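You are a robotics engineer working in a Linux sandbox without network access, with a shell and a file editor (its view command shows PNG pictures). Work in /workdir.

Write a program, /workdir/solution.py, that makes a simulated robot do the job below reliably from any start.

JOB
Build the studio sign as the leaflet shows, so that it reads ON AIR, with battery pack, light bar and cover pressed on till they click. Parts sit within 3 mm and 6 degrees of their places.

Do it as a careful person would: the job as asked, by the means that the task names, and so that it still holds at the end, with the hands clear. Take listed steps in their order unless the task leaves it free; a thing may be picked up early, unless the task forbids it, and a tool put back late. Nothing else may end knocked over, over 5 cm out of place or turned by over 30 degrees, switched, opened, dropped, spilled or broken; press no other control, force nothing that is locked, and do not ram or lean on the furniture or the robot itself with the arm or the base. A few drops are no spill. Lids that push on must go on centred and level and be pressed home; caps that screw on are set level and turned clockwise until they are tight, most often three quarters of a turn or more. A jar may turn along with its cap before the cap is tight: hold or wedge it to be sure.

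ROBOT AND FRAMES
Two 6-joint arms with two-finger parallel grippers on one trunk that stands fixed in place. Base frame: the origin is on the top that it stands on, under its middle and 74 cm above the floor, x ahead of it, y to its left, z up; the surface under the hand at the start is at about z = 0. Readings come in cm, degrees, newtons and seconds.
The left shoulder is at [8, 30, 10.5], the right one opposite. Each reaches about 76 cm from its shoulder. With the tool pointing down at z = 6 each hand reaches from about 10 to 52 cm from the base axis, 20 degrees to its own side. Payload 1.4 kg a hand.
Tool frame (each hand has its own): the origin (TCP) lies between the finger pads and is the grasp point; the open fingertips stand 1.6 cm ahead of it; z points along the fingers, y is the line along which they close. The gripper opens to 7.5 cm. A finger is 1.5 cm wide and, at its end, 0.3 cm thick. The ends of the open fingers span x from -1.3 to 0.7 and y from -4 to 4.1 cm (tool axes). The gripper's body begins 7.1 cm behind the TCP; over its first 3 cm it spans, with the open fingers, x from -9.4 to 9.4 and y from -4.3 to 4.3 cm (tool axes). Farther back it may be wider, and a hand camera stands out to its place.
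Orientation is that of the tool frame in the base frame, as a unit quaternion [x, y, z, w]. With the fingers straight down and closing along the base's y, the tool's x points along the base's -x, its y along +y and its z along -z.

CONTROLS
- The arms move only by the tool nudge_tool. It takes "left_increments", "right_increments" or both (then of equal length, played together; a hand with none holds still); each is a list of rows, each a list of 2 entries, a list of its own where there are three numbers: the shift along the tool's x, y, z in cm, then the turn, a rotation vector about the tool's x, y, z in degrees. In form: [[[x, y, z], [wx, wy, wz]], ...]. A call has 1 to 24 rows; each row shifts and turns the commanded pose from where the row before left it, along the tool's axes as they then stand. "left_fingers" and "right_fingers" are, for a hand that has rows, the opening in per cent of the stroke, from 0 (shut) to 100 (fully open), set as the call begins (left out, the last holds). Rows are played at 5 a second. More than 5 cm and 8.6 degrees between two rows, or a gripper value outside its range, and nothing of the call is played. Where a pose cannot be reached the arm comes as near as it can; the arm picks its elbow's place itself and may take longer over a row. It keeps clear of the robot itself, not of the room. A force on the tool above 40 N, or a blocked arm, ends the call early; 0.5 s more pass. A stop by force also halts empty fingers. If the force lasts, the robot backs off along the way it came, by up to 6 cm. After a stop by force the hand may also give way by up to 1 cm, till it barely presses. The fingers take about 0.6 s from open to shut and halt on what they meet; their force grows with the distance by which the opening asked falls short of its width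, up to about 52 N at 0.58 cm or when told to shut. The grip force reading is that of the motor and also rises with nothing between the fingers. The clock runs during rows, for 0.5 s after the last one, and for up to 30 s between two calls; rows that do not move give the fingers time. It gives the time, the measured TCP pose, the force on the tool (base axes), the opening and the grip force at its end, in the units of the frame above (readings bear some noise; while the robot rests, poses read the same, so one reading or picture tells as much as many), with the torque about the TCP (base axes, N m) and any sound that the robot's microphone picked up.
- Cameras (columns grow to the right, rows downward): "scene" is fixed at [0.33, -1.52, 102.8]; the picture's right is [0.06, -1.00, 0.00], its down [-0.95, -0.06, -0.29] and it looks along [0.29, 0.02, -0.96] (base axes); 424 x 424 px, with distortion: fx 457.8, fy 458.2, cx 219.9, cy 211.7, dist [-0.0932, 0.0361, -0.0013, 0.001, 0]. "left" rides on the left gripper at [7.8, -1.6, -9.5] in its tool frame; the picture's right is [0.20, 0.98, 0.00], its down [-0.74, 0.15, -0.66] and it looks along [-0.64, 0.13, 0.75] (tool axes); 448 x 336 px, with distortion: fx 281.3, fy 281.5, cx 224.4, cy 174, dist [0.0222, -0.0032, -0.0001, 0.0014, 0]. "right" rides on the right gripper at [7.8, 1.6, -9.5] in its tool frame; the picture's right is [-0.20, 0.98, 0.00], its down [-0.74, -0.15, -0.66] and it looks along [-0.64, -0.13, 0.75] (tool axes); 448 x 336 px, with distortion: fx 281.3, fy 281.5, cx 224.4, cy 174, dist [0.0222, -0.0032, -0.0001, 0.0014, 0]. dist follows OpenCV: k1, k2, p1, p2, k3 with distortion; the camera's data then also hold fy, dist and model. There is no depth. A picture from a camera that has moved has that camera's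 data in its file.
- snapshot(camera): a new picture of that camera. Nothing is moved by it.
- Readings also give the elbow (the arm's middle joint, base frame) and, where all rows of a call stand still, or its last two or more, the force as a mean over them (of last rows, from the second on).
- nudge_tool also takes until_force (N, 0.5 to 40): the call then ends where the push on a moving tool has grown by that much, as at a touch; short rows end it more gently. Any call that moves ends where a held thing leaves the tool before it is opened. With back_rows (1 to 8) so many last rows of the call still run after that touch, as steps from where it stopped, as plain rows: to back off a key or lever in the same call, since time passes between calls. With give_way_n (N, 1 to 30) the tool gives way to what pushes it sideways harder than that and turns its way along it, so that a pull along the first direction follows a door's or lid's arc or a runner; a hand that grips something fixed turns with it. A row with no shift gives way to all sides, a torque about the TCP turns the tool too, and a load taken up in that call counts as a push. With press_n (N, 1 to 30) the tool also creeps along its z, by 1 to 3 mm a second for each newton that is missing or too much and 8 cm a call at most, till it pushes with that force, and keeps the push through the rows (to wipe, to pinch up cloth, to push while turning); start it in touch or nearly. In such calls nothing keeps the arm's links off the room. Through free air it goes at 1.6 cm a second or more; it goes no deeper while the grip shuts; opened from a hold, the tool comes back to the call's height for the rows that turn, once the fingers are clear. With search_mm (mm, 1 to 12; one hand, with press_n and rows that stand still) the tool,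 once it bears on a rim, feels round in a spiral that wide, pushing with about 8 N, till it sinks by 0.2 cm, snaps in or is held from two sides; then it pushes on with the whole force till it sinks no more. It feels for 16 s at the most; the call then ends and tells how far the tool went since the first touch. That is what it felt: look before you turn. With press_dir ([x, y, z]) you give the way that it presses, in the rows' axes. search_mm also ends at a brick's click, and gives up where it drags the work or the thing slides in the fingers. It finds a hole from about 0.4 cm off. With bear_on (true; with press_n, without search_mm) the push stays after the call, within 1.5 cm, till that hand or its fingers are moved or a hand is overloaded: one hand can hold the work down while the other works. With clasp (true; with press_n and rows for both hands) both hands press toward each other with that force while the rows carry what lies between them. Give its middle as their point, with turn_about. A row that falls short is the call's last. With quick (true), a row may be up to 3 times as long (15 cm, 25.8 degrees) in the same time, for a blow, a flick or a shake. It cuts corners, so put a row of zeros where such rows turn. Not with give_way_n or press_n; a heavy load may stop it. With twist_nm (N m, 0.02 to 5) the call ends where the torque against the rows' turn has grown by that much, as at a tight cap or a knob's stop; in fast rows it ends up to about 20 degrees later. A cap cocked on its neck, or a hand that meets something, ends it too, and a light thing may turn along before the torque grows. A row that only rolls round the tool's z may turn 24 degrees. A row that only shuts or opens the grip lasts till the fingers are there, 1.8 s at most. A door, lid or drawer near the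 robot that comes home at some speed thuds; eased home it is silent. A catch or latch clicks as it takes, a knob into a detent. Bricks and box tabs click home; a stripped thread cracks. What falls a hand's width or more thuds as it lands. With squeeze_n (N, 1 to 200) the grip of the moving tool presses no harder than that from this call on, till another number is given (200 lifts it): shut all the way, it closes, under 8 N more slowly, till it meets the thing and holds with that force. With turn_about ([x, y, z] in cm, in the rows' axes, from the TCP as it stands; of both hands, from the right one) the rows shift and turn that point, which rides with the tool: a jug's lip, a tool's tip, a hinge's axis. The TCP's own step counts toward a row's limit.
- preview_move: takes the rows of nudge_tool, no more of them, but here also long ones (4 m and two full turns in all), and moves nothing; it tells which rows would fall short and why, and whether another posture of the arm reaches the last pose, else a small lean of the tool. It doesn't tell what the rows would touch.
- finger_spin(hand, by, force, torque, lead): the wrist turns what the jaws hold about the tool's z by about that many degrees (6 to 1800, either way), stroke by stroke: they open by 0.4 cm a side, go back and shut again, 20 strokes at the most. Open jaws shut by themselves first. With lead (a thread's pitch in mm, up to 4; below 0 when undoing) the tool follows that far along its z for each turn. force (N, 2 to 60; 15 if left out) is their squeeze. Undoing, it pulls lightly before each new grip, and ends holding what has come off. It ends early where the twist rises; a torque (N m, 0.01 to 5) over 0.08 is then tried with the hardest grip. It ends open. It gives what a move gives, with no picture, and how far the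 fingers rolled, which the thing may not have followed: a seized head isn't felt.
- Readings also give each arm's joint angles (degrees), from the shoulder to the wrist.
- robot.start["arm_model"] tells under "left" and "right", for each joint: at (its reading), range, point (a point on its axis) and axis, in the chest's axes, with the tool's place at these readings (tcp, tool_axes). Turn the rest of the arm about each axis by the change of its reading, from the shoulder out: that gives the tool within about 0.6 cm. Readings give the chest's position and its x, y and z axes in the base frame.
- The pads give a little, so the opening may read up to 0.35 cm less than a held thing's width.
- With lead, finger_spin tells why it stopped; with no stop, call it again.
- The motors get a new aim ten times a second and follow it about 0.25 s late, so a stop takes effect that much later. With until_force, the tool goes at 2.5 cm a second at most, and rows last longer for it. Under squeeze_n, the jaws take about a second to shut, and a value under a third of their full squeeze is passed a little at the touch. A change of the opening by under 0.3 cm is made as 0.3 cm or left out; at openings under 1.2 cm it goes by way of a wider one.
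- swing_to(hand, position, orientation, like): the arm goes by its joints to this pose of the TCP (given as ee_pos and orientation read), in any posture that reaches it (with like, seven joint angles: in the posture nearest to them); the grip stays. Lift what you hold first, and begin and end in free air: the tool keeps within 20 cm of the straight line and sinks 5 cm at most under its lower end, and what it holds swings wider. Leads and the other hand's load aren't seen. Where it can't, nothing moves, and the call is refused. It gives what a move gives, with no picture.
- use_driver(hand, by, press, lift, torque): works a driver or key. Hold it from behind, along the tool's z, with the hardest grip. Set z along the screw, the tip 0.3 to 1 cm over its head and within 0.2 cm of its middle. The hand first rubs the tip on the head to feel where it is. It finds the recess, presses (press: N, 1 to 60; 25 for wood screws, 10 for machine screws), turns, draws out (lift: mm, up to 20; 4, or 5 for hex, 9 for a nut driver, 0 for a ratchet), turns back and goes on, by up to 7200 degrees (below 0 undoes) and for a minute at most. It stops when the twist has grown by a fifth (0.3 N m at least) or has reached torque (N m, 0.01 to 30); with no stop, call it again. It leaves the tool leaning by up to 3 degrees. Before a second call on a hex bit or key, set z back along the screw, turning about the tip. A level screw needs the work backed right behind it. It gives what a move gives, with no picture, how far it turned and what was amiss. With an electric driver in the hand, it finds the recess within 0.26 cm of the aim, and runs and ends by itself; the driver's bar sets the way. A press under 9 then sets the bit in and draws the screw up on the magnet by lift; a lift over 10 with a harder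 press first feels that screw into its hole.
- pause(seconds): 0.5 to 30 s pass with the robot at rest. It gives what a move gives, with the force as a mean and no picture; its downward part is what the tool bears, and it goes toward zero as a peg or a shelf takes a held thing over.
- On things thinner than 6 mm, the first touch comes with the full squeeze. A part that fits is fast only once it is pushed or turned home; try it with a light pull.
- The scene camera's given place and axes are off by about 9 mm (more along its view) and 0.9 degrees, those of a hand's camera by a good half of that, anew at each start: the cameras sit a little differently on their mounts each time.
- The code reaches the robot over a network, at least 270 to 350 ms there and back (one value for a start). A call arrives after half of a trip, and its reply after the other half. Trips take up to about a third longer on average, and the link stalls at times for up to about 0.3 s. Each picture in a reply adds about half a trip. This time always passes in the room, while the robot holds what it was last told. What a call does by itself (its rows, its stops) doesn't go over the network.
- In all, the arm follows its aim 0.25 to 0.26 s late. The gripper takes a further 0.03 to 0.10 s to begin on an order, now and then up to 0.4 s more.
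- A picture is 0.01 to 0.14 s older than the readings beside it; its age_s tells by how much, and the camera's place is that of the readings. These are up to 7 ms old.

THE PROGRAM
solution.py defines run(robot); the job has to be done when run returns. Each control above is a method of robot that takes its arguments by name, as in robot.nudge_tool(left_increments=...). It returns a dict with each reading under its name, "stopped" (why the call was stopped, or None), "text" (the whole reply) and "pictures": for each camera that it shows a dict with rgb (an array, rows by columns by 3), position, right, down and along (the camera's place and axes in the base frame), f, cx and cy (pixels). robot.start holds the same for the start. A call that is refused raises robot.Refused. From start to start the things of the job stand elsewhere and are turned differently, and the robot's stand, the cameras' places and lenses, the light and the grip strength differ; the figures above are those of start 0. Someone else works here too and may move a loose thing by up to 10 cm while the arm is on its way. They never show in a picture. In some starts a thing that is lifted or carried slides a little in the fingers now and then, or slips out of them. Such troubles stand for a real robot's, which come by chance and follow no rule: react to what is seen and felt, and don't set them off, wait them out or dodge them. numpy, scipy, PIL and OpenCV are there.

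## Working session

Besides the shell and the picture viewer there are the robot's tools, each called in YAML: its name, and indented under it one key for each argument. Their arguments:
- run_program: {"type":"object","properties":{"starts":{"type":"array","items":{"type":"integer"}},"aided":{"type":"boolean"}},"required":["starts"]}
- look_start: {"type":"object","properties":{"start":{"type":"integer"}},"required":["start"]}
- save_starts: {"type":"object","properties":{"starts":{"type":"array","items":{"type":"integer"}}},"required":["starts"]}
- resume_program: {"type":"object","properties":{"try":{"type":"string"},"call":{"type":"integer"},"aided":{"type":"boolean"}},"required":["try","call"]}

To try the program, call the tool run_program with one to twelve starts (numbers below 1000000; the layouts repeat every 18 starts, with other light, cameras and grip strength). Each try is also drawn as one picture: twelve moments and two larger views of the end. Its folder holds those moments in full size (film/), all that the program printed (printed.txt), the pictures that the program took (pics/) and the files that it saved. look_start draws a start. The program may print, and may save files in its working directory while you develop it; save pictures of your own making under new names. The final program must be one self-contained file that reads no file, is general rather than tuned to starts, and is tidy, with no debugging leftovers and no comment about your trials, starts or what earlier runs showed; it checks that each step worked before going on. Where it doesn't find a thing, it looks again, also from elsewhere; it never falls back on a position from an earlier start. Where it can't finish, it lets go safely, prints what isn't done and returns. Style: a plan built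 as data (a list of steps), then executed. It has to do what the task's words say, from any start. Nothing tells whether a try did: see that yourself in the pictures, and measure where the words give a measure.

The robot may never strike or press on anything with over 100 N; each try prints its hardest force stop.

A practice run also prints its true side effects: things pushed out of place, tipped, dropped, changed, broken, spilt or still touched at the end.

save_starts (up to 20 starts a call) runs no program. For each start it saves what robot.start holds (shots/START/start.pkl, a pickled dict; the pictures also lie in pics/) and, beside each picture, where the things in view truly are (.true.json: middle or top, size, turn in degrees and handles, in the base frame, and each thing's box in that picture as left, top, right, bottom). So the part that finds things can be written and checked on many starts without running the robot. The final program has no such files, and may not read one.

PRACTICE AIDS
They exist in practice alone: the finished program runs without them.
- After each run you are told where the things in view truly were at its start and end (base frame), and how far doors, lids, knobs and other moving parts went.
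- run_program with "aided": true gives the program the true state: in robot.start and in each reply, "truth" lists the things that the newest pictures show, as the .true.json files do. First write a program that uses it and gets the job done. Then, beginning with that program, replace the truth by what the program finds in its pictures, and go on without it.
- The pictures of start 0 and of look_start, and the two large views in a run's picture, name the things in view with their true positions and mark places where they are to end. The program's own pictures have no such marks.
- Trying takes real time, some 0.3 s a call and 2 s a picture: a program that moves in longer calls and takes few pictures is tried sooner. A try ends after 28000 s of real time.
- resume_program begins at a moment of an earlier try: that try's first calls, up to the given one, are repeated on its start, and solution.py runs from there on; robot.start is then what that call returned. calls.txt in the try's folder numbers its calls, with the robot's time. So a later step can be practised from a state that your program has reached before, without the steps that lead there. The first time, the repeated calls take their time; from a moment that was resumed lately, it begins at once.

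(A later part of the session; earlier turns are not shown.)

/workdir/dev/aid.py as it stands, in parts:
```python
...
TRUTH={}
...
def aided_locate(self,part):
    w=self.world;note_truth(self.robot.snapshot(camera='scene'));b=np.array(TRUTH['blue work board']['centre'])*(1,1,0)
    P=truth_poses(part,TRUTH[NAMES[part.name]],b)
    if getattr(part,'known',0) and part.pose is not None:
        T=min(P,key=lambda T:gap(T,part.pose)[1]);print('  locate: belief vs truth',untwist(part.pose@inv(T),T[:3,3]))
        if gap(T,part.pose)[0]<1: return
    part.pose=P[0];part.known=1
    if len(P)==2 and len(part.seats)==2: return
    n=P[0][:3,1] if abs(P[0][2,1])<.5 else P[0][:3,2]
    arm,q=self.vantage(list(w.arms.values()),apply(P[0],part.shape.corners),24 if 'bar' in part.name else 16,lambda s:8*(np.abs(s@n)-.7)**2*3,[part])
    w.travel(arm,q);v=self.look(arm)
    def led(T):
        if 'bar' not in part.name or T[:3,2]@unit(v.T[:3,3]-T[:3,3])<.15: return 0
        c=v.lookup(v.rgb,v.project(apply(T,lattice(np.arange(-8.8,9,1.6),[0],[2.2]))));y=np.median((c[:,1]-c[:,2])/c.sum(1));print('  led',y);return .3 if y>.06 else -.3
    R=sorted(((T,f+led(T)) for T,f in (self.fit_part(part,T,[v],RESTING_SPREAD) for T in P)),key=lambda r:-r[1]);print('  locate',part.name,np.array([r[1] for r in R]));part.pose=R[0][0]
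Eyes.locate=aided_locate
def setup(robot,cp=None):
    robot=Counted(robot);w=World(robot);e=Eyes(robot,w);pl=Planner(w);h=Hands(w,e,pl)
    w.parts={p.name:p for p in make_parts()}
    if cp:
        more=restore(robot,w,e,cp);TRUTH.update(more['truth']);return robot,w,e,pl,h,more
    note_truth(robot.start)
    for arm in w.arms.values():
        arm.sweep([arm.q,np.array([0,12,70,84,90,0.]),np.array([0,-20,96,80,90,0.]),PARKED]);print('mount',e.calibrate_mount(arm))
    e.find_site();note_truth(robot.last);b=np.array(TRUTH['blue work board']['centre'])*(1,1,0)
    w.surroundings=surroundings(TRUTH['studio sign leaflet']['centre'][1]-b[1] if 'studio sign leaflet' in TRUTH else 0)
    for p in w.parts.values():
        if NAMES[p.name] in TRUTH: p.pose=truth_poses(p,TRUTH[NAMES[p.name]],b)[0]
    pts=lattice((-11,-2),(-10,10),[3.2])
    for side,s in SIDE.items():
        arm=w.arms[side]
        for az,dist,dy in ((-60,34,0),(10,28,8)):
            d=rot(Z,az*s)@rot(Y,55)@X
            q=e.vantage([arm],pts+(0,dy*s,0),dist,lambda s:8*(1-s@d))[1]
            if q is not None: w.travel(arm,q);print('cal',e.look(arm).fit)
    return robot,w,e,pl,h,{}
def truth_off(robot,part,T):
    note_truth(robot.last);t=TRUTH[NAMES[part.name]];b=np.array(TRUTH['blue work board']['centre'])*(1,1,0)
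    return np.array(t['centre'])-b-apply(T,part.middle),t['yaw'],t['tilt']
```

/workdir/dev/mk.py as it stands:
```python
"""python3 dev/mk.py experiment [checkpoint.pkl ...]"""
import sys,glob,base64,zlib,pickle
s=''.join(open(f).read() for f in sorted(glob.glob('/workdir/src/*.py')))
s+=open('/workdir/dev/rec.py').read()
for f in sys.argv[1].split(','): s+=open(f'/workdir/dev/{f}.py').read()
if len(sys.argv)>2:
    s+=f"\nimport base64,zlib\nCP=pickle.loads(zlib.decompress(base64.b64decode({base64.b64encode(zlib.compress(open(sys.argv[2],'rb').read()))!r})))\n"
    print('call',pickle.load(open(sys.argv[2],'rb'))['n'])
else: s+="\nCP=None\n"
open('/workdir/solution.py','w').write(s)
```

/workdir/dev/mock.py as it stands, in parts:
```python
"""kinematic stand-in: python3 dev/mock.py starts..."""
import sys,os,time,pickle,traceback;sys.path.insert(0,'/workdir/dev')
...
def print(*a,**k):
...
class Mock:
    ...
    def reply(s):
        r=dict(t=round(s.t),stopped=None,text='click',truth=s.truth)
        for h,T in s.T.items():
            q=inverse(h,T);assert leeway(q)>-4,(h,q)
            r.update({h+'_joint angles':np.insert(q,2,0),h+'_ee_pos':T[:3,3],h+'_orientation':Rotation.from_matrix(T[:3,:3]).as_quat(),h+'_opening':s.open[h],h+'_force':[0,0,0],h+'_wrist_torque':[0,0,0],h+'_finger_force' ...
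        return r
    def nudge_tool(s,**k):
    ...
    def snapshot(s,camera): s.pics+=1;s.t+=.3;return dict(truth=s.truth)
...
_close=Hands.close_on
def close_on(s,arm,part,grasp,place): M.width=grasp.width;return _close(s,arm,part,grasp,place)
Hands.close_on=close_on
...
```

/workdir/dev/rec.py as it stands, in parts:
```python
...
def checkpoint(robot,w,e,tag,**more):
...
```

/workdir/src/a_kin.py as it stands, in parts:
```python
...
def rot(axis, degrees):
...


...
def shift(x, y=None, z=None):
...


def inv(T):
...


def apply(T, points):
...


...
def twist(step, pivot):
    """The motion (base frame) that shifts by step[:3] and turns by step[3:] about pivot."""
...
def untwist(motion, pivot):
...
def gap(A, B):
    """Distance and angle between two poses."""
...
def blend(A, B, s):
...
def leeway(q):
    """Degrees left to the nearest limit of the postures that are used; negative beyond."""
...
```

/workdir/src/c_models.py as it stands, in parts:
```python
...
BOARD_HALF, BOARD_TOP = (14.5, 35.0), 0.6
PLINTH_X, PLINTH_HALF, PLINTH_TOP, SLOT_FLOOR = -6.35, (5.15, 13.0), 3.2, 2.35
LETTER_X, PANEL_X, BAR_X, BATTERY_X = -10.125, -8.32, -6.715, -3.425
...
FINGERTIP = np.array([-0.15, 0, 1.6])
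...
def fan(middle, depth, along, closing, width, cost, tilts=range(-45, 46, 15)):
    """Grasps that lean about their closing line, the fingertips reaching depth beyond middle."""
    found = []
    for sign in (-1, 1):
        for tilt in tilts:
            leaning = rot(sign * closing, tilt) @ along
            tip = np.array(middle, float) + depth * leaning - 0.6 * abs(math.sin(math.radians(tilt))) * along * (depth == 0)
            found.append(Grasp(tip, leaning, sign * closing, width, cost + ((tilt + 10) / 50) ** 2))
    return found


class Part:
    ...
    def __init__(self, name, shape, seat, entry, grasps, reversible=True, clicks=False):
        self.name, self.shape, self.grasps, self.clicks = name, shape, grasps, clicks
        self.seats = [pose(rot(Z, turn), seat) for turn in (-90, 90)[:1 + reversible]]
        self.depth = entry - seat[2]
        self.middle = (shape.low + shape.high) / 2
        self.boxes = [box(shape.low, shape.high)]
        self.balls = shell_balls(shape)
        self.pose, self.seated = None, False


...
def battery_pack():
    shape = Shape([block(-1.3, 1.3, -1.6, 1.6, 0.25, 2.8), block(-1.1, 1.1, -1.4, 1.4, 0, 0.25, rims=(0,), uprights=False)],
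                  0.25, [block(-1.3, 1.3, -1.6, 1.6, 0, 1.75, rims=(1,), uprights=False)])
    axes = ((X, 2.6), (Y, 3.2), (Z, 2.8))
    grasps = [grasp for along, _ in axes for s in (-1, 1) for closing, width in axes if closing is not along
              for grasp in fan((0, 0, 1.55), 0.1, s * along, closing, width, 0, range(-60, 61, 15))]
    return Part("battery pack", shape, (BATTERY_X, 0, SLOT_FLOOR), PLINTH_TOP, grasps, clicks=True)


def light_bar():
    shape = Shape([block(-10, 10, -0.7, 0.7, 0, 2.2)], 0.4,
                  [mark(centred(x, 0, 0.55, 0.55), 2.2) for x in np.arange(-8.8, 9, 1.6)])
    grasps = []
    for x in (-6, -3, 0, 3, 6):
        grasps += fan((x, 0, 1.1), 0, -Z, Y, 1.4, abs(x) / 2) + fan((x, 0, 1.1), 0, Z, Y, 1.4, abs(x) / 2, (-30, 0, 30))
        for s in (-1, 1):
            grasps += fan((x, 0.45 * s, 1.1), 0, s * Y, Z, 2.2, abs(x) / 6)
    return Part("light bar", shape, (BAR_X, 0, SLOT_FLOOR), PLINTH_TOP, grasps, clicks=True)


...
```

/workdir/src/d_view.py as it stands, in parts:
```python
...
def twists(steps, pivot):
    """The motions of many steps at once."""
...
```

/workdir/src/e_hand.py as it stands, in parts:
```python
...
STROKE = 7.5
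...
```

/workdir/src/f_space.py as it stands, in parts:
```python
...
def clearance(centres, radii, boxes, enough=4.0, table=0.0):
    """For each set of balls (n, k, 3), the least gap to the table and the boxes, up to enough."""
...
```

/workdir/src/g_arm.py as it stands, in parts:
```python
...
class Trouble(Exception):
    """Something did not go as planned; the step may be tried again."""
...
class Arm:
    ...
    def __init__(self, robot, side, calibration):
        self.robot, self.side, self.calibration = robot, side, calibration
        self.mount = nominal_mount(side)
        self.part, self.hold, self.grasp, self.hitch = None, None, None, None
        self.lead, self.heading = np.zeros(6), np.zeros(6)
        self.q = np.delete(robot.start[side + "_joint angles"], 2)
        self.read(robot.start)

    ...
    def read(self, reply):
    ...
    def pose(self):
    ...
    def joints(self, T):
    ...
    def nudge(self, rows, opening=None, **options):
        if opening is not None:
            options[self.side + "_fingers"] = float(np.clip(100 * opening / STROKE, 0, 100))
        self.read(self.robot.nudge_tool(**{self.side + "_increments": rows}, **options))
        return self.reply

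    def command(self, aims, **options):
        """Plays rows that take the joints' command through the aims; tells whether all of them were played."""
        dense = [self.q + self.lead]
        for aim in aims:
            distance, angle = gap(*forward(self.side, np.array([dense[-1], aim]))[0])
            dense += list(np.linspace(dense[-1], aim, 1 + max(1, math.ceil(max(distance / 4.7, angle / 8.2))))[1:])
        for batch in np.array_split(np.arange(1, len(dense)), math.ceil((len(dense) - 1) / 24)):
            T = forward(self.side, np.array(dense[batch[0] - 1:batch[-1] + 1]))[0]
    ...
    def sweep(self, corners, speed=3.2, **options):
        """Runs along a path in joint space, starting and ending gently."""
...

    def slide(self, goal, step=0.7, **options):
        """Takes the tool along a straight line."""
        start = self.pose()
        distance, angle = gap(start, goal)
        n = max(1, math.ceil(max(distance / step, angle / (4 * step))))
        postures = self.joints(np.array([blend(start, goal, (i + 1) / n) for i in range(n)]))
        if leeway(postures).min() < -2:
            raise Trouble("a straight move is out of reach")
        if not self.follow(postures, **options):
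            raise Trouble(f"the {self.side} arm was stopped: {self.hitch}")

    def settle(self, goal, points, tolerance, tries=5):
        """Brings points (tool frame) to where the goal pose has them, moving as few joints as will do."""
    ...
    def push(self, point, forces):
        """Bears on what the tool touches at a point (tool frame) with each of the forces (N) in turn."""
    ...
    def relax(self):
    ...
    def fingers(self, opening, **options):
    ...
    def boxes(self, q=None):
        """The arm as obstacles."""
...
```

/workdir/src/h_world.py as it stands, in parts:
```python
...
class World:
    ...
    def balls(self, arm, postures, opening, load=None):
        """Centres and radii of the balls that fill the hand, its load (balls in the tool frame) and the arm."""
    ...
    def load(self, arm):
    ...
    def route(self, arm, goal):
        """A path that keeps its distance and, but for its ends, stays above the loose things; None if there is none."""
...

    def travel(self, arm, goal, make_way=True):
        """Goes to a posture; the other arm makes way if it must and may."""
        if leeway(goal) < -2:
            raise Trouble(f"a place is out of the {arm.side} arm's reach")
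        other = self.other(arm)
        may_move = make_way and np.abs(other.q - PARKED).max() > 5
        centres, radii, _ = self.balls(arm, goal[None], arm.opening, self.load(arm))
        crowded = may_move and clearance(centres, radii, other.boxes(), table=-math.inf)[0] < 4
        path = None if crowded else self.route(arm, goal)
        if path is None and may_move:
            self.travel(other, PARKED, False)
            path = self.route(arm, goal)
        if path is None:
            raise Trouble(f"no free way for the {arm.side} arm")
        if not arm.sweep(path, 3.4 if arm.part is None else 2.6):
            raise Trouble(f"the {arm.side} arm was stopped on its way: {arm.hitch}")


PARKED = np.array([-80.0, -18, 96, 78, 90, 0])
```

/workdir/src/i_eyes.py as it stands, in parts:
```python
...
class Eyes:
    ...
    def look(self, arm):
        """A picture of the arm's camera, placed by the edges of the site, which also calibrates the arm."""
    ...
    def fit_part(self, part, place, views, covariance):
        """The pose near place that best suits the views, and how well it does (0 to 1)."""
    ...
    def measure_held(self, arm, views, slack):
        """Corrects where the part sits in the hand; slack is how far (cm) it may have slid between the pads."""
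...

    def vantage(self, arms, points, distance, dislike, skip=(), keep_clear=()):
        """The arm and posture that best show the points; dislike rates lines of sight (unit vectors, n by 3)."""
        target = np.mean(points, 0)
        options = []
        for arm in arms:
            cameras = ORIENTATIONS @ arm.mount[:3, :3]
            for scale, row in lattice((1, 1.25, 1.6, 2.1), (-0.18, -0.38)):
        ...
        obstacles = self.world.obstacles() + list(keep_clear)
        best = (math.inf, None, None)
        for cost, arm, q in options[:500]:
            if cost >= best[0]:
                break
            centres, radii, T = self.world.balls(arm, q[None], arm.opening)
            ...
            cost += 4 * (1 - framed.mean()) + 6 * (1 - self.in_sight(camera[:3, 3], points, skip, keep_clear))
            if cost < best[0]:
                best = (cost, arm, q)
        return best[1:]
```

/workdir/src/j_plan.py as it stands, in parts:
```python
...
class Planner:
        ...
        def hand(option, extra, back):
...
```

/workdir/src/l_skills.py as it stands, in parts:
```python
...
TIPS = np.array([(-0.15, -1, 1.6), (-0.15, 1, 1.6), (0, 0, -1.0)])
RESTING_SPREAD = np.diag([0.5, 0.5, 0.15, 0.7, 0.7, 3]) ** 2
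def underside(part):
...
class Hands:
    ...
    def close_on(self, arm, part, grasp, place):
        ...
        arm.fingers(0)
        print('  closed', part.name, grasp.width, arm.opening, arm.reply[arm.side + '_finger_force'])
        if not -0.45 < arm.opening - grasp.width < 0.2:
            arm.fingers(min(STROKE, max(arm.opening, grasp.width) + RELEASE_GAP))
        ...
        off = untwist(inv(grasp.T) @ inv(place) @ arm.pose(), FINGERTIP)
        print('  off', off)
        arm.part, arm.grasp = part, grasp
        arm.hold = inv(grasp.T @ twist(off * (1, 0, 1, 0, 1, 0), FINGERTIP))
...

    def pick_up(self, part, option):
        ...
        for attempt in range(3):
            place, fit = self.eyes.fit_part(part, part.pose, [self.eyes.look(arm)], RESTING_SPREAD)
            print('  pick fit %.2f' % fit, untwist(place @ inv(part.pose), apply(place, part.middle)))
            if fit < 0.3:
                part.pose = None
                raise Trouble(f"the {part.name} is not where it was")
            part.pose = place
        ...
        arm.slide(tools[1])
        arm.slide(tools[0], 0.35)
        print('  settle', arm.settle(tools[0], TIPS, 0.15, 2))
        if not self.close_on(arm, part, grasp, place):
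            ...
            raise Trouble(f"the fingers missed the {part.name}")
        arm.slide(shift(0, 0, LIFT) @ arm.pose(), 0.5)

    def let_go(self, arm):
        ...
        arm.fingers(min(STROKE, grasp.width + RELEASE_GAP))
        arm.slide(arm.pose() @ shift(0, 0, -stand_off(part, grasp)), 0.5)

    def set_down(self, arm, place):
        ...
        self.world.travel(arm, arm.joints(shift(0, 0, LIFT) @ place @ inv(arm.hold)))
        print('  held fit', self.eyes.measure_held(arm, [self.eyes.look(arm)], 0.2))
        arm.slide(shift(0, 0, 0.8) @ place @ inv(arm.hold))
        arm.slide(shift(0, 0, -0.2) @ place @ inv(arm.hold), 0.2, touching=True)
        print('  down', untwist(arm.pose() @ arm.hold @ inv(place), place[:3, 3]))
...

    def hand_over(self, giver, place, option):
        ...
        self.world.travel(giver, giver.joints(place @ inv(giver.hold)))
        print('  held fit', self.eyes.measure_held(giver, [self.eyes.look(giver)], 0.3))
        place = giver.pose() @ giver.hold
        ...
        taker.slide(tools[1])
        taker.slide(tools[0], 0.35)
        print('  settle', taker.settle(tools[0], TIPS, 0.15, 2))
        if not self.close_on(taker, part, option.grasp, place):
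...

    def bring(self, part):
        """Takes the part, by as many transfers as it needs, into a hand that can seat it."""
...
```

View /workdir/v/m.png

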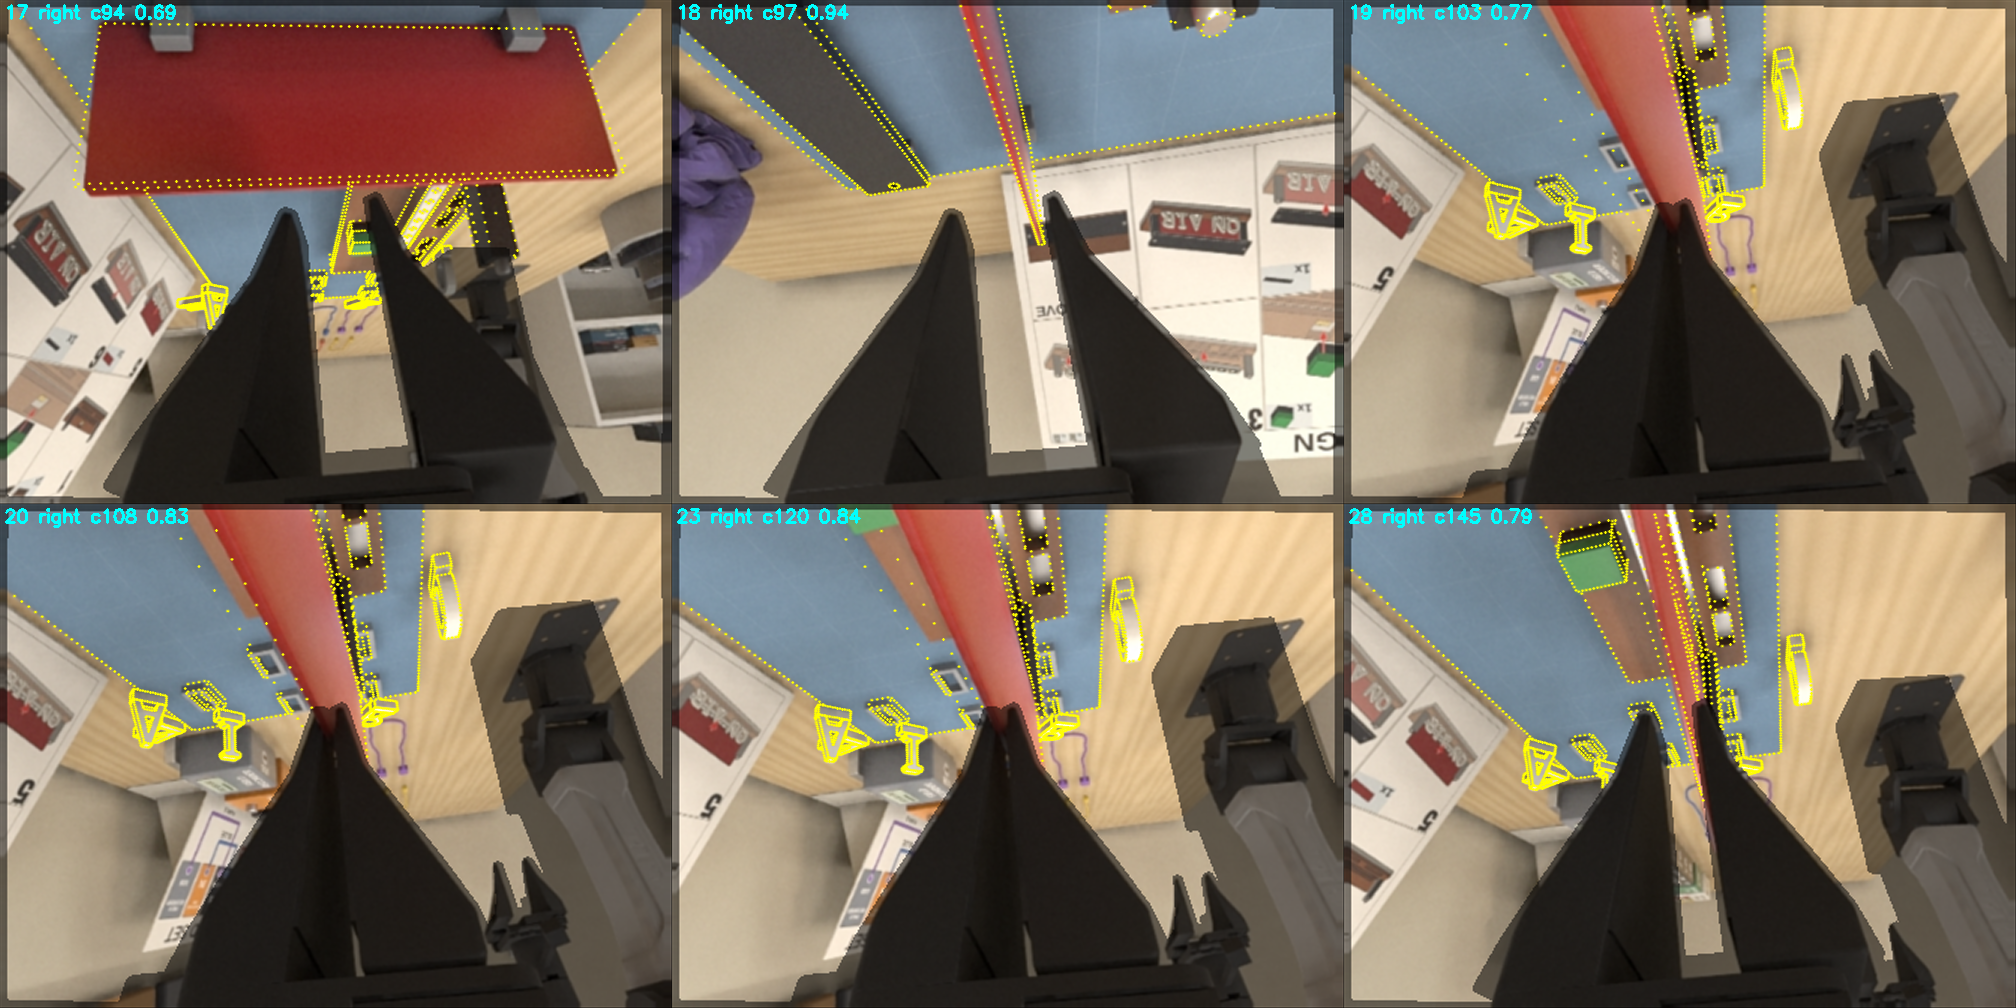

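```bash
cd /workdir && python3 - <<'E'
p='src/c_models.py';s=open(p).read()
s=s.replace("(5.15, 13.0), 3.2, 2.35","(5.15, 13.0), 3.2, 2.2")
s=s.replace('''              for grasp in fan((0, 0, 1.55), 0.1, s * along, closing, width, 0, range(-60, 61, 15))]''','''              for grasp in fan((0, 0, 1.55), 0, s * along, closing, width, 0, range(-60, 61, 15))]''')
s=s.replace("grasps += fan((x, 0, 1.1), 0, -Z, Y, 1.4, abs(x) / 2)","grasps += fan((x, 0, 1.3), 0, -Z, Y, 1.4, abs(x) / 2)")
open(p,'w').write(s)

p='src/g_arm.py';s=open(p).read()
s=s.replace('''        self.read(self.robot.nudge_tool(**{self.side + "_increments": rows}, **options))
        return self.reply
''','''        self.read(self.robot.nudge_tool(**{self.side + "_increments": rows}, **options))
        self.clicked = self.clicked or any(sound in str(self.reply.get("heard")) for sound in ("snap", "click"))
        if self.part is not None and ("left the tool" in (self.reply["stopped"] or "")
                                      or self.opening < self.grasp.width - min(0.8, 0.6 * self.grasp.width)):
            part, self.part = self.part, None
            part.lose(self.pose() @ self.hold)
            self.lead, self.heading = np.zeros(6), np.zeros(6)
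            raise Trouble(f"the {part.name} slipped out of the {self.side} hand")
        return self.reply
''')
s=s.replace("        self.lead, self.heading = np.zeros(6), np.zeros(6)\n        self.q =","        self.clicked = False\n        self.lead, self.heading = np.zeros(6), np.zeros(6)\n        self.q =")
s=s.replace('''    def slide(self, goal, step=0.7, **options):
        """Takes the tool along a straight line."""
        start = self.pose()
        distance, angle = gap(start, goal)
        n = max(1, math.ceil(max(distance / step, angle / (4 * step))))
        postures = self.joints(np.array([blend(start, goal, (i + 1) / n) for i in range(n)]))
''','''    def slide(self, *goals, step=0.7, **options):
        """Takes the tool along straight lines."""
        tools = [self.pose()]
        for goal in goals:
            distance, angle = gap(tools[-1], goal)
            n = max(1, math.ceil(max(distance / step, angle / (4 * step))))
            tools += [blend(tools[-1], goal, (i + 1) / n) for i in range(n)]
        postures = self.joints(np.array(tools[1:]))
''')
open(p,'w').write(s)

p='src/c_models.py';s=open(p).read()
s=s.replace('''        self.pose, self.seated = None, False
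''','''        self.pose, self.last_pose, self.seated = None, None, False

    def lose(self, last_pose):
        self.pose, self.last_pose = None, last_pose
''')
open(p,'w').write(s)

import re
p='src/l_skills.py';s=open(p).read()
s=s.replace("arm.slide(tools[0], 0.35)","arm.slide(tools[0], step=0.35)").replace("taker.slide(tools[0], 0.35)","taker.slide(tools[0], step=0.35)")
s=s.replace("@ arm.pose(), 0.5)","@ arm.pose(), step=0.5)").replace("grasp)), 0.5)","grasp)), step=0.5)").replace("inv(arm.hold), 0.2, touching","inv(arm.hold), step=0.2, touching")
s=s.replace("part.pose = None\n","part.lose(part.pose)\n")
open(p,'w').write(s)

p='src/i_eyes.py';s=open(p).read()
a=s.index("    def vantage")
v=s[a:]
v=v.replace('def vantage(self, arms, points, distance, dislike, skip=(), keep_clear=()):\n        """The arm and posture that best show the points;','def vantages(self, arms, points, distance, dislike, skip=(), keep_clear=()):\n        """Arms and postures that show the points, the best first;')
v=v.replace("        best = (math.inf, None, None)\n","        found = []\n").replace("            if cost >= best[0]:\n","            if len(found) >= 8 and cost >= found[7][0]:\n")
v=v.replace('''            if cost < best[0]:
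                best = (cost, arm, q)
        return best[1:]
''','''            found = sorted(found + [(cost, arm, q)], key=lambda option: option[0])
        return [(arm, q) for _, arm, q in found]

    def go_to_see(self, arms, points, distance, dislike, skip=(), keep_clear=()):
        """Takes one of the arms to where it sees the points well; None if none can get there."""
        tried = []
        for arm, q in self.vantages(arms, points, distance, dislike, skip, keep_clear):
            if len(tried) < 4 and all(other is not arm or np.abs(q - before).max() > 20 for other, before in tried):
                tried.append((arm, q))
                path = self.world.way(arm, q, not keep_clear)
                if path:
                    self.world.go_along(arm, path)
                    return arm
        return None
''')
s=s[:a]+v
open(p,'w').write(s)

p='src/h_world.py';s=open(p).read()
a=s.index("    def travel");b=s.index("\n\nPARKED")
s=s[:a]+'''    def way(self, arm, goal, make_way=True):
        """A path to a posture, or None; the other arm makes way if it must and may."""
        if leeway(goal) < -2:
            return None
        other = self.other(arm)
        may_move = make_way and np.abs(other.q - PARKED).max() > 5
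        centres, radii, _ = self.balls(arm, goal[None], arm.opening, self.load(arm))
        crowded = may_move and clearance(centres, radii, other.boxes(), table=-math.inf)[0] < 4
        path = None if crowded else self.route(arm, goal)
        if path is None and may_move:
            self.travel(other, PARKED, False)
            path = self.route(arm, goal)
        return path

    def go_along(self, arm, path):
        if not arm.sweep(path, 3.4 if arm.part is None else 2.6):
            raise Trouble(f"the {arm.side} arm was stopped on its way: {arm.hitch}")

    def travel(self, arm, goal, make_way=True):
        path = self.way(arm, goal, make_way)
        if path is None:
            raise Trouble(f"no free way for the {arm.side} arm")
        self.go_along(arm, path)
'''+s[b:]
open(p,'w').write(s)

p='dev/aid.py';s=open(p).read()
s=s.replace("""    arm,q=self.vantage(list(w.arms.values()),apply(P[0],part.shape.corners),24 if 'bar' in part.name else 16,lambda s:8*(np.abs(s@n)-.7)**2*3,[part])
    w.travel(arm,q);v=self.look(arm)""","""    arm=self.go_to_see(list(w.arms.values()),apply(P[0],part.shape.corners),24 if part.shape.high[0]>5 else 16,lambda s:8*(np.abs(s@n)-.7)**2*3,[part])
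    v=self.look(arm)""")
s=s.replace("self.fit_part(part,T,[v],RESTING_SPREAD)","self.fit_part(part,T,[v],RESTING_SPREAD*(4 if 'panel' in part.name else 1))")
s=s.replace("""            q=e.vantage([arm],pts+(0,dy*s,0),dist,lambda s:8*(1-s@d))[1]
            if q is not None: w.travel(arm,q);print('cal',e.look(arm).fit)""","""            if e.go_to_see([arm],pts+(0,dy*s,0),dist,lambda s:8*(1-s@d)): print('cal %.2f'%e.look(arm).fit)""")
s=s.replace("if getattr(part,'known',0) and part.pose is not None:","if part.pose is None: part.known=0\n    if getattr(part,'known',0):")
s=s.replace("return np.array(t['centre'])-b-apply(T,part.middle),t['yaw'],t['tilt']","return str(np.array(t['centre'])-b-apply(T,part.middle))+f\" {t['yaw']} {t['tilt']}\"")
open(p,'w').write(s)
p='dev/mock.py';s=open(p).read()
s=s.replace("text='click',","text='',heard='snap',")
open(p,'w').write(s)
E
cat > src/m_seat.py <<'E'


# ---------------------------------------------------------------- fitting the parts into the sign

HOVER, DIP, DIPS = 0.6, 0.4, 14
FLEX = 0.017
PRESSES = (15, 21, 27)


def wiggle(force):
    """A push straight down that sways round a little, to help a part down its lead-in."""
    return [-Z * force * 0.6] + [force * (0.3 * rot(Z, turn) @ X - Z) for turn in range(0, 576, 72)] + [-Z * force]


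class Target:
    """Where a part's opening may really be, given the places at which the part did not go in."""

    CAPTURE = 0.13

    def __init__(self, part, seat):
        self.seat, self.corners = seat, underside(part)
        turn = min(0.8, 2.5 / part.shape.high[0])
        spread = np.array([0.08, 0.09, 0, 0, 0, turn])
        self.guesses = twists(np.random.default_rng(1).normal(size=(400, 6)) * spread, seat[:3, 3]) @ seat
        self.guesses[0] = seat
        self.places = np.array([apply(guess, self.corners)[:, :2].ravel() for guess in self.guesses])
        self.weights = np.ones(len(self.guesses))

    def captures(self, places, blur):
        return 1 / (1 + np.exp(np.minimum(30, (cdist(places, self.places, "chebyshev") - self.CAPTURE) / blur)))

    def missed(self, place):
        self.weights *= 1 - 0.8 * self.captures(apply(place, self.corners)[:, :2].reshape(1, -1), 0.025)[0]

    def best(self):
        return self.guesses[(self.captures(self.places, 0.06) @ self.weights).argmax()]


class Fitter:
    """Brings a held part into its opening and presses it home."""

    def __init__(self, world, eyes, hands):
        self.world, self.eyes, self.hands = world, eyes, hands

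    def height(self, arm, seat):
        """How far the highest corner of the held part's underside is above its seat."""
        return apply(arm.pose() @ arm.hold, underside(arm.part))[:, 2].max() - seat[2, 3]

    def enter(self, arm, seat, watcher):
        """Dips the part onto its opening, each time a little elsewhere, until it goes in."""
        part = arm.part
        target, correction = Target(part, seat), np.zeros(6)
        arm.slide(shift(0, 0, part.depth + HOVER) @ seat @ inv(arm.hold))
        self.hands.check_hold(arm, 0.15, watcher)
        for attempt in range(DIPS):
            aim = target.best()
            tool = twist(correction, seat[:3, 3]) @ aim @ inv(arm.hold)
            arm.slide(*[shift(0, 0, part.depth + h) @ tool for h in (HOVER + 0.3, HOVER, -DIP - 0.4 * part.tall)],
                      step=0.3, touching=True)
            place = arm.pose() @ arm.hold
            miss = untwist(place @ inv(aim), place[:3, 3]) * (1, 1, 0, 0, 0, 1)
            correction = np.clip(correction - 0.6 * miss, -0.6, 0.6)
            force = 0
            self.debug(arm, seat, f'dip {attempt} aim {untwist(aim@inv(seat),seat[:3,3])[[0,1,5]]}')
            if part.tall:
                self.hands.check_hold(arm, 0.15, watcher)
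            elif np.abs(miss[:2]).max() < 0.22 or self.height(arm, seat) < part.depth - 0.15:
                for force in (5, 10):
                    arm.push(arm.hold[:3, 3], wiggle(force))
                    self.debug(arm, seat, f'  {force}')
                    if not part.depth - 0.45 < self.height(arm, seat) + FLEX * force < part.depth + 0.4 - 0.04 * force:
                        break
            self.debug(arm, seat, '  truth', True)
            if self.height(arm, seat) + FLEX * force < part.depth - 0.35:
                return
            target.missed(arm.pose() @ arm.hold)
            if force:
                arm.relax()
            if attempt % 3 == 2 or part.tall:
                arm.slide(shift(0, 0, part.depth + HOVER) @ aim @ inv(arm.hold), step=0.4)
                watcher = watcher or (self.hands.watcher(arm, seat) if attempt == 5 else None)
                self.hands.check_hold(arm, 0.15, watcher)
        arm.slide(shift(0, 0, part.depth + 2) @ seat @ inv(arm.hold))
        raise Trouble(f"the {part.name} does not go into its place")

    def debug(self, arm, seat, text, truth=False):
        place = arm.pose() @ arm.hold
        if truth:
            self.eyes.robot.snapshot(camera=arm.side)
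            return print('  ', text, truth_off(self.eyes.robot, arm.part, seat), 'height %.2f' % self.height(arm, seat))
        print('  ', text, untwist(place @ inv(seat), place[:3, 3]), 'Fz', arm.reply[arm.side + '_force'][2])

    def lower(self, arm, seat):
        """Runs a tall part down between its rails."""
        for level in (5.5, 3, 1.5, -0.3):
            arm.slide(shift(0, 0, level) @ seat @ inv(arm.hold), step=0.45, touching=True)
            self.debug(arm, seat, f'lower {level}')
            if self.height(arm, seat) > max(level, 0) + 0.9:
                arm.slide(shift(0, 0, arm.part.depth + 2) @ seat @ inv(arm.hold), step=0.45)
                raise Trouble(f"the {arm.part.name} sticks on its way down")

    def press(self, arm, point, forces):
        """Presses straight down, harder each time, until something clicks."""
        for force in forces:
            if not arm.clicked:
                arm.push(point, [-Z * force * share for share in (0.7, 0.9, 1, 1)])
                print('   press', force, arm.clicked, arm.reply[arm.side + '_force'])
        arm.relax()

    def press_with_fingertips(self, arm, part, seat):
        """Presses on the top of a part that stands in its opening."""
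        top = apply(seat, (0, 0, part.shape.high[2]))
        tool = arm.pose()
        tool[:3, 3] += top - apply(tool, FINGERTIP)
        arm.slide(shift(0, 0, 2.2) @ tool)
        arm.fingers(0.3)
        self.eyes.look(arm)
        arm.slide(shift(0, 0, 1.4) @ tool)
        arm.settle(shift(0, 0, 1.4) @ tool, TIPS, 0.15, 2)
        arm.slide(tool, step=0.3, touching=True)
        self.press(arm, FINGERTIP, (6, *PRESSES, 32))
        arm.slide(shift(0, 0, 3) @ tool)

    def seat(self, arm, seat):
        part = arm.part
        self.world.travel(arm, arm.joints(shift(0, 0, part.depth + 2.5) @ seat @ inv(arm.hold)))
        watcher = self.hands.watcher(arm, seat) if part.tall else None
        self.hands.check_hold(arm, 0.5, watcher)
        self.checkpoint(arm, seat)
        arm.clicked = False
        self.enter(arm, seat, watcher)
        if part.tall:
            self.lower(arm, seat)
        self.press(arm, arm.hold[:3, 3], PRESSES if part.clicks else (5,))
        self.hands.let_go(arm)
        part.pose = seat
        if part.clicks and not arm.clicked:
            self.press_with_fingertips(arm, part, seat)
        view = self.eyes.look(arm)
        place, fit = self.eyes.fit_part(part, seat, [view], np.diag([0.3, 0.3, 0.3, 2, 2, 2]) ** 2)
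        print('  result', arm.clicked, truth_off(self.eyes.robot, part, seat), 'seen %.2f' % fit, untwist(place @ inv(seat), seat[:3, 3]))
E
python3 - <<'E'
p='/workdir/src/c_models.py';s=open(p).read()
s=s.replace("        self.middle = (shape","        self.tall = self.depth > 2\n        self.middle = (shape")
open(p,'w').write(s)
p='/workdir/src/l_skills.py';s=open(p).read()
s=s.replace('''    def close_on(''','''    def watcher(self, arm, place):
        """Takes the other hand to where it sees the held part come down on a place; None if it cannot get there."""
        part, other = arm.part, self.world.other(arm)
        other.fingers(STROKE)
        keep_clear = [b for h in (0, part.depth + 3) for b in arm.boxes(arm.joints(shift(0, 0, h) @ place @ inv(arm.hold)))]
        low = apply(shift(0, 0, part.depth + 0.5) @ place, underside(part))
        points = np.vstack([low, (low + low.mean(0)) / 2, low + (0, 0, part.shape.high[2] / 2)])
        return self.eyes.go_to_see([other], points, 14 + part.shape.high[0],
                                   lambda sight: 10 * (np.abs(sight @ place[:3, 1]) - 0.7) ** 2 + 10 * (sight[:, 2] + 0.55) ** 2,
                                   [part], keep_clear)

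    def check_hold(self, arm, slack, watcher=None):
        """Looks how the part sits in the hand."""
        views = [self.eyes.look(eye) for eye in (arm, watcher) if eye]
        if arm.part.tall:
            views = views[1:]
        h0=arm.hold
        fit = self.eyes.measure_held(arm, views, slack)
        if fit < 0.45:
            fit = self.eyes.measure_held(arm, views, 1.2)
        print('  hold', ' '.join('%.2f'%v.fit for v in views), 'fit %.2f'%fit, untwist(arm.hold@inv(h0),h0[:3,3]), 'truth', truth_off(self.eyes.robot, arm.part, arm.pose()@arm.hold))

    def close_on(''')
s=s.replace("print('  held fit', self.eyes.measure_held(arm, [self.eyes.look(arm)], 0.2))","self.check_hold(arm, 0.4)").replace("print('  held fit', self.eyes.measure_held(giver, [self.eyes.look(giver)], 0.3))","self.check_hold(giver, 0.4)")
s=s.replace("        print('  closed', part.name, grasp.width, arm.opening, arm.reply[arm.side + '_finger_force'])\n","").replace("        print('  off', off)\n","        print('  closed', grasp.width, arm.opening, off)\n")
s=s.replace("print('  settle', arm.settle(tools[0], TIPS, 0.15, 2))","arm.settle(tools[0], TIPS, 0.15, 2)").replace("print('  settle', taker.settle(tools[0], TIPS, 0.15, 2))","taker.settle(tools[0], TIPS, 0.15, 2)")
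s=s.replace("""            place, fit = self.eyes.fit_part(part, part.pose, [self.eyes.look(arm)], RESTING_SPREAD)
            print('  pick fit %.2f' % fit, untwist(place @ inv(part.pose), apply(place, part.middle)))
""","""            place, fit = self.eyes.fit_part(part, part.pose, [self.eyes.look(arm)], RESTING_SPREAD)
            if attempt == 0: print('  pick fit %.2f' % fit, untwist(place @ inv(part.pose), apply(place, part.middle)))
""")
open(p,'w').write(s)
E
cat > dev/e9.py <<'E'
def run(robot):
    robot,w,e,pl,h,more=setup(robot);f=Fitter(w,e,h)
    f.checkpoint=lambda arm,seat:checkpoint(robot,w,e,arm.part.name.split()[-1],truth=TRUTH,seat=seat,side=arm.side,name=arm.part.name)
    for name in ['battery pack','light bar','red panel','cover']:
        part=w.parts[name];print('==',name)
        for k in range(2):
          try: f.seat(*h.bring(part));break
          except Trouble as x: print('TROUBLE',x)
        else: return
E
python3 dev/mk.py aid,e9; python3 dev/mock.py 1 3 6 12 2>&1 | tail -30
```

```text
start 1 t 204 calls 72 pics 28 cpu 5
start 3 t 216 calls 78 pics 30 cpu 5
start 6 t 273 calls 95 pics 29 cpu 4
start 12 t 273 calls 95 pics 32 cpu 6
```

```bash
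cd /workdir && ls && wc -l src/*.py dev/*.py && ls runs | tail -20
```

```text
dev
pics
runs
shots
solution.py
src
start0
v
   159 src/a_kin.py
   107 src/b_shapes.py
   144 src/c_models.py
   245 src/d_view.py
    62 src/e_hand.py
   156 src/f_space.py
   217 src/g_arm.py
   123 src/h_world.py
   195 src/i_eyes.py
   226 src/j_plan.py
   142 src/l_skills.py
   141 src/m_seat.py
   121 dev/a_kin_old.py
    50 dev/aid.py
     8 dev/an4.py
    30 dev/an5.py
    13 dev/an6.py
    65 dev/base0.py
    22 dev/common.py
    12 dev/crop.py
    17 dev/e1.py
    31 dev/e2.py
    39 dev/e3.py
    22 dev/e4.py
    33 dev/e5.py
    23 dev/e6.py
    55 dev/e7.py
    14 dev/e8.py
     9 dev/e9.py
    61 dev/fingerfit.py
    11 dev/grid.py
    16 dev/lay.py
    63 dev/letfit.py
    10 dev/mk.py
    48 dev/mock.py
    16 dev/mont.py
     6 dev/mv.py
    30 dev/plantest.py
    10 dev/plot.py
    47 dev/rec.py
    21 dev/rect.py
    31 dev/rect2.py
    14 dev/rect3.py
     6 dev/show.py
    77 dev/sitefit.py
     7 dev/sv.py
    16 dev/t1.py
    12 dev/t2.py
  2983 total
010_start9
011_start3
011_start4
012_start3
012_start4
013_start1
013_start14
013_start3
013_start6
014_start1
014_start14
014_start3
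014_start6
015_start3
016_start1
016_start6
017_start1
017_start12
017_start3
017_start6
```

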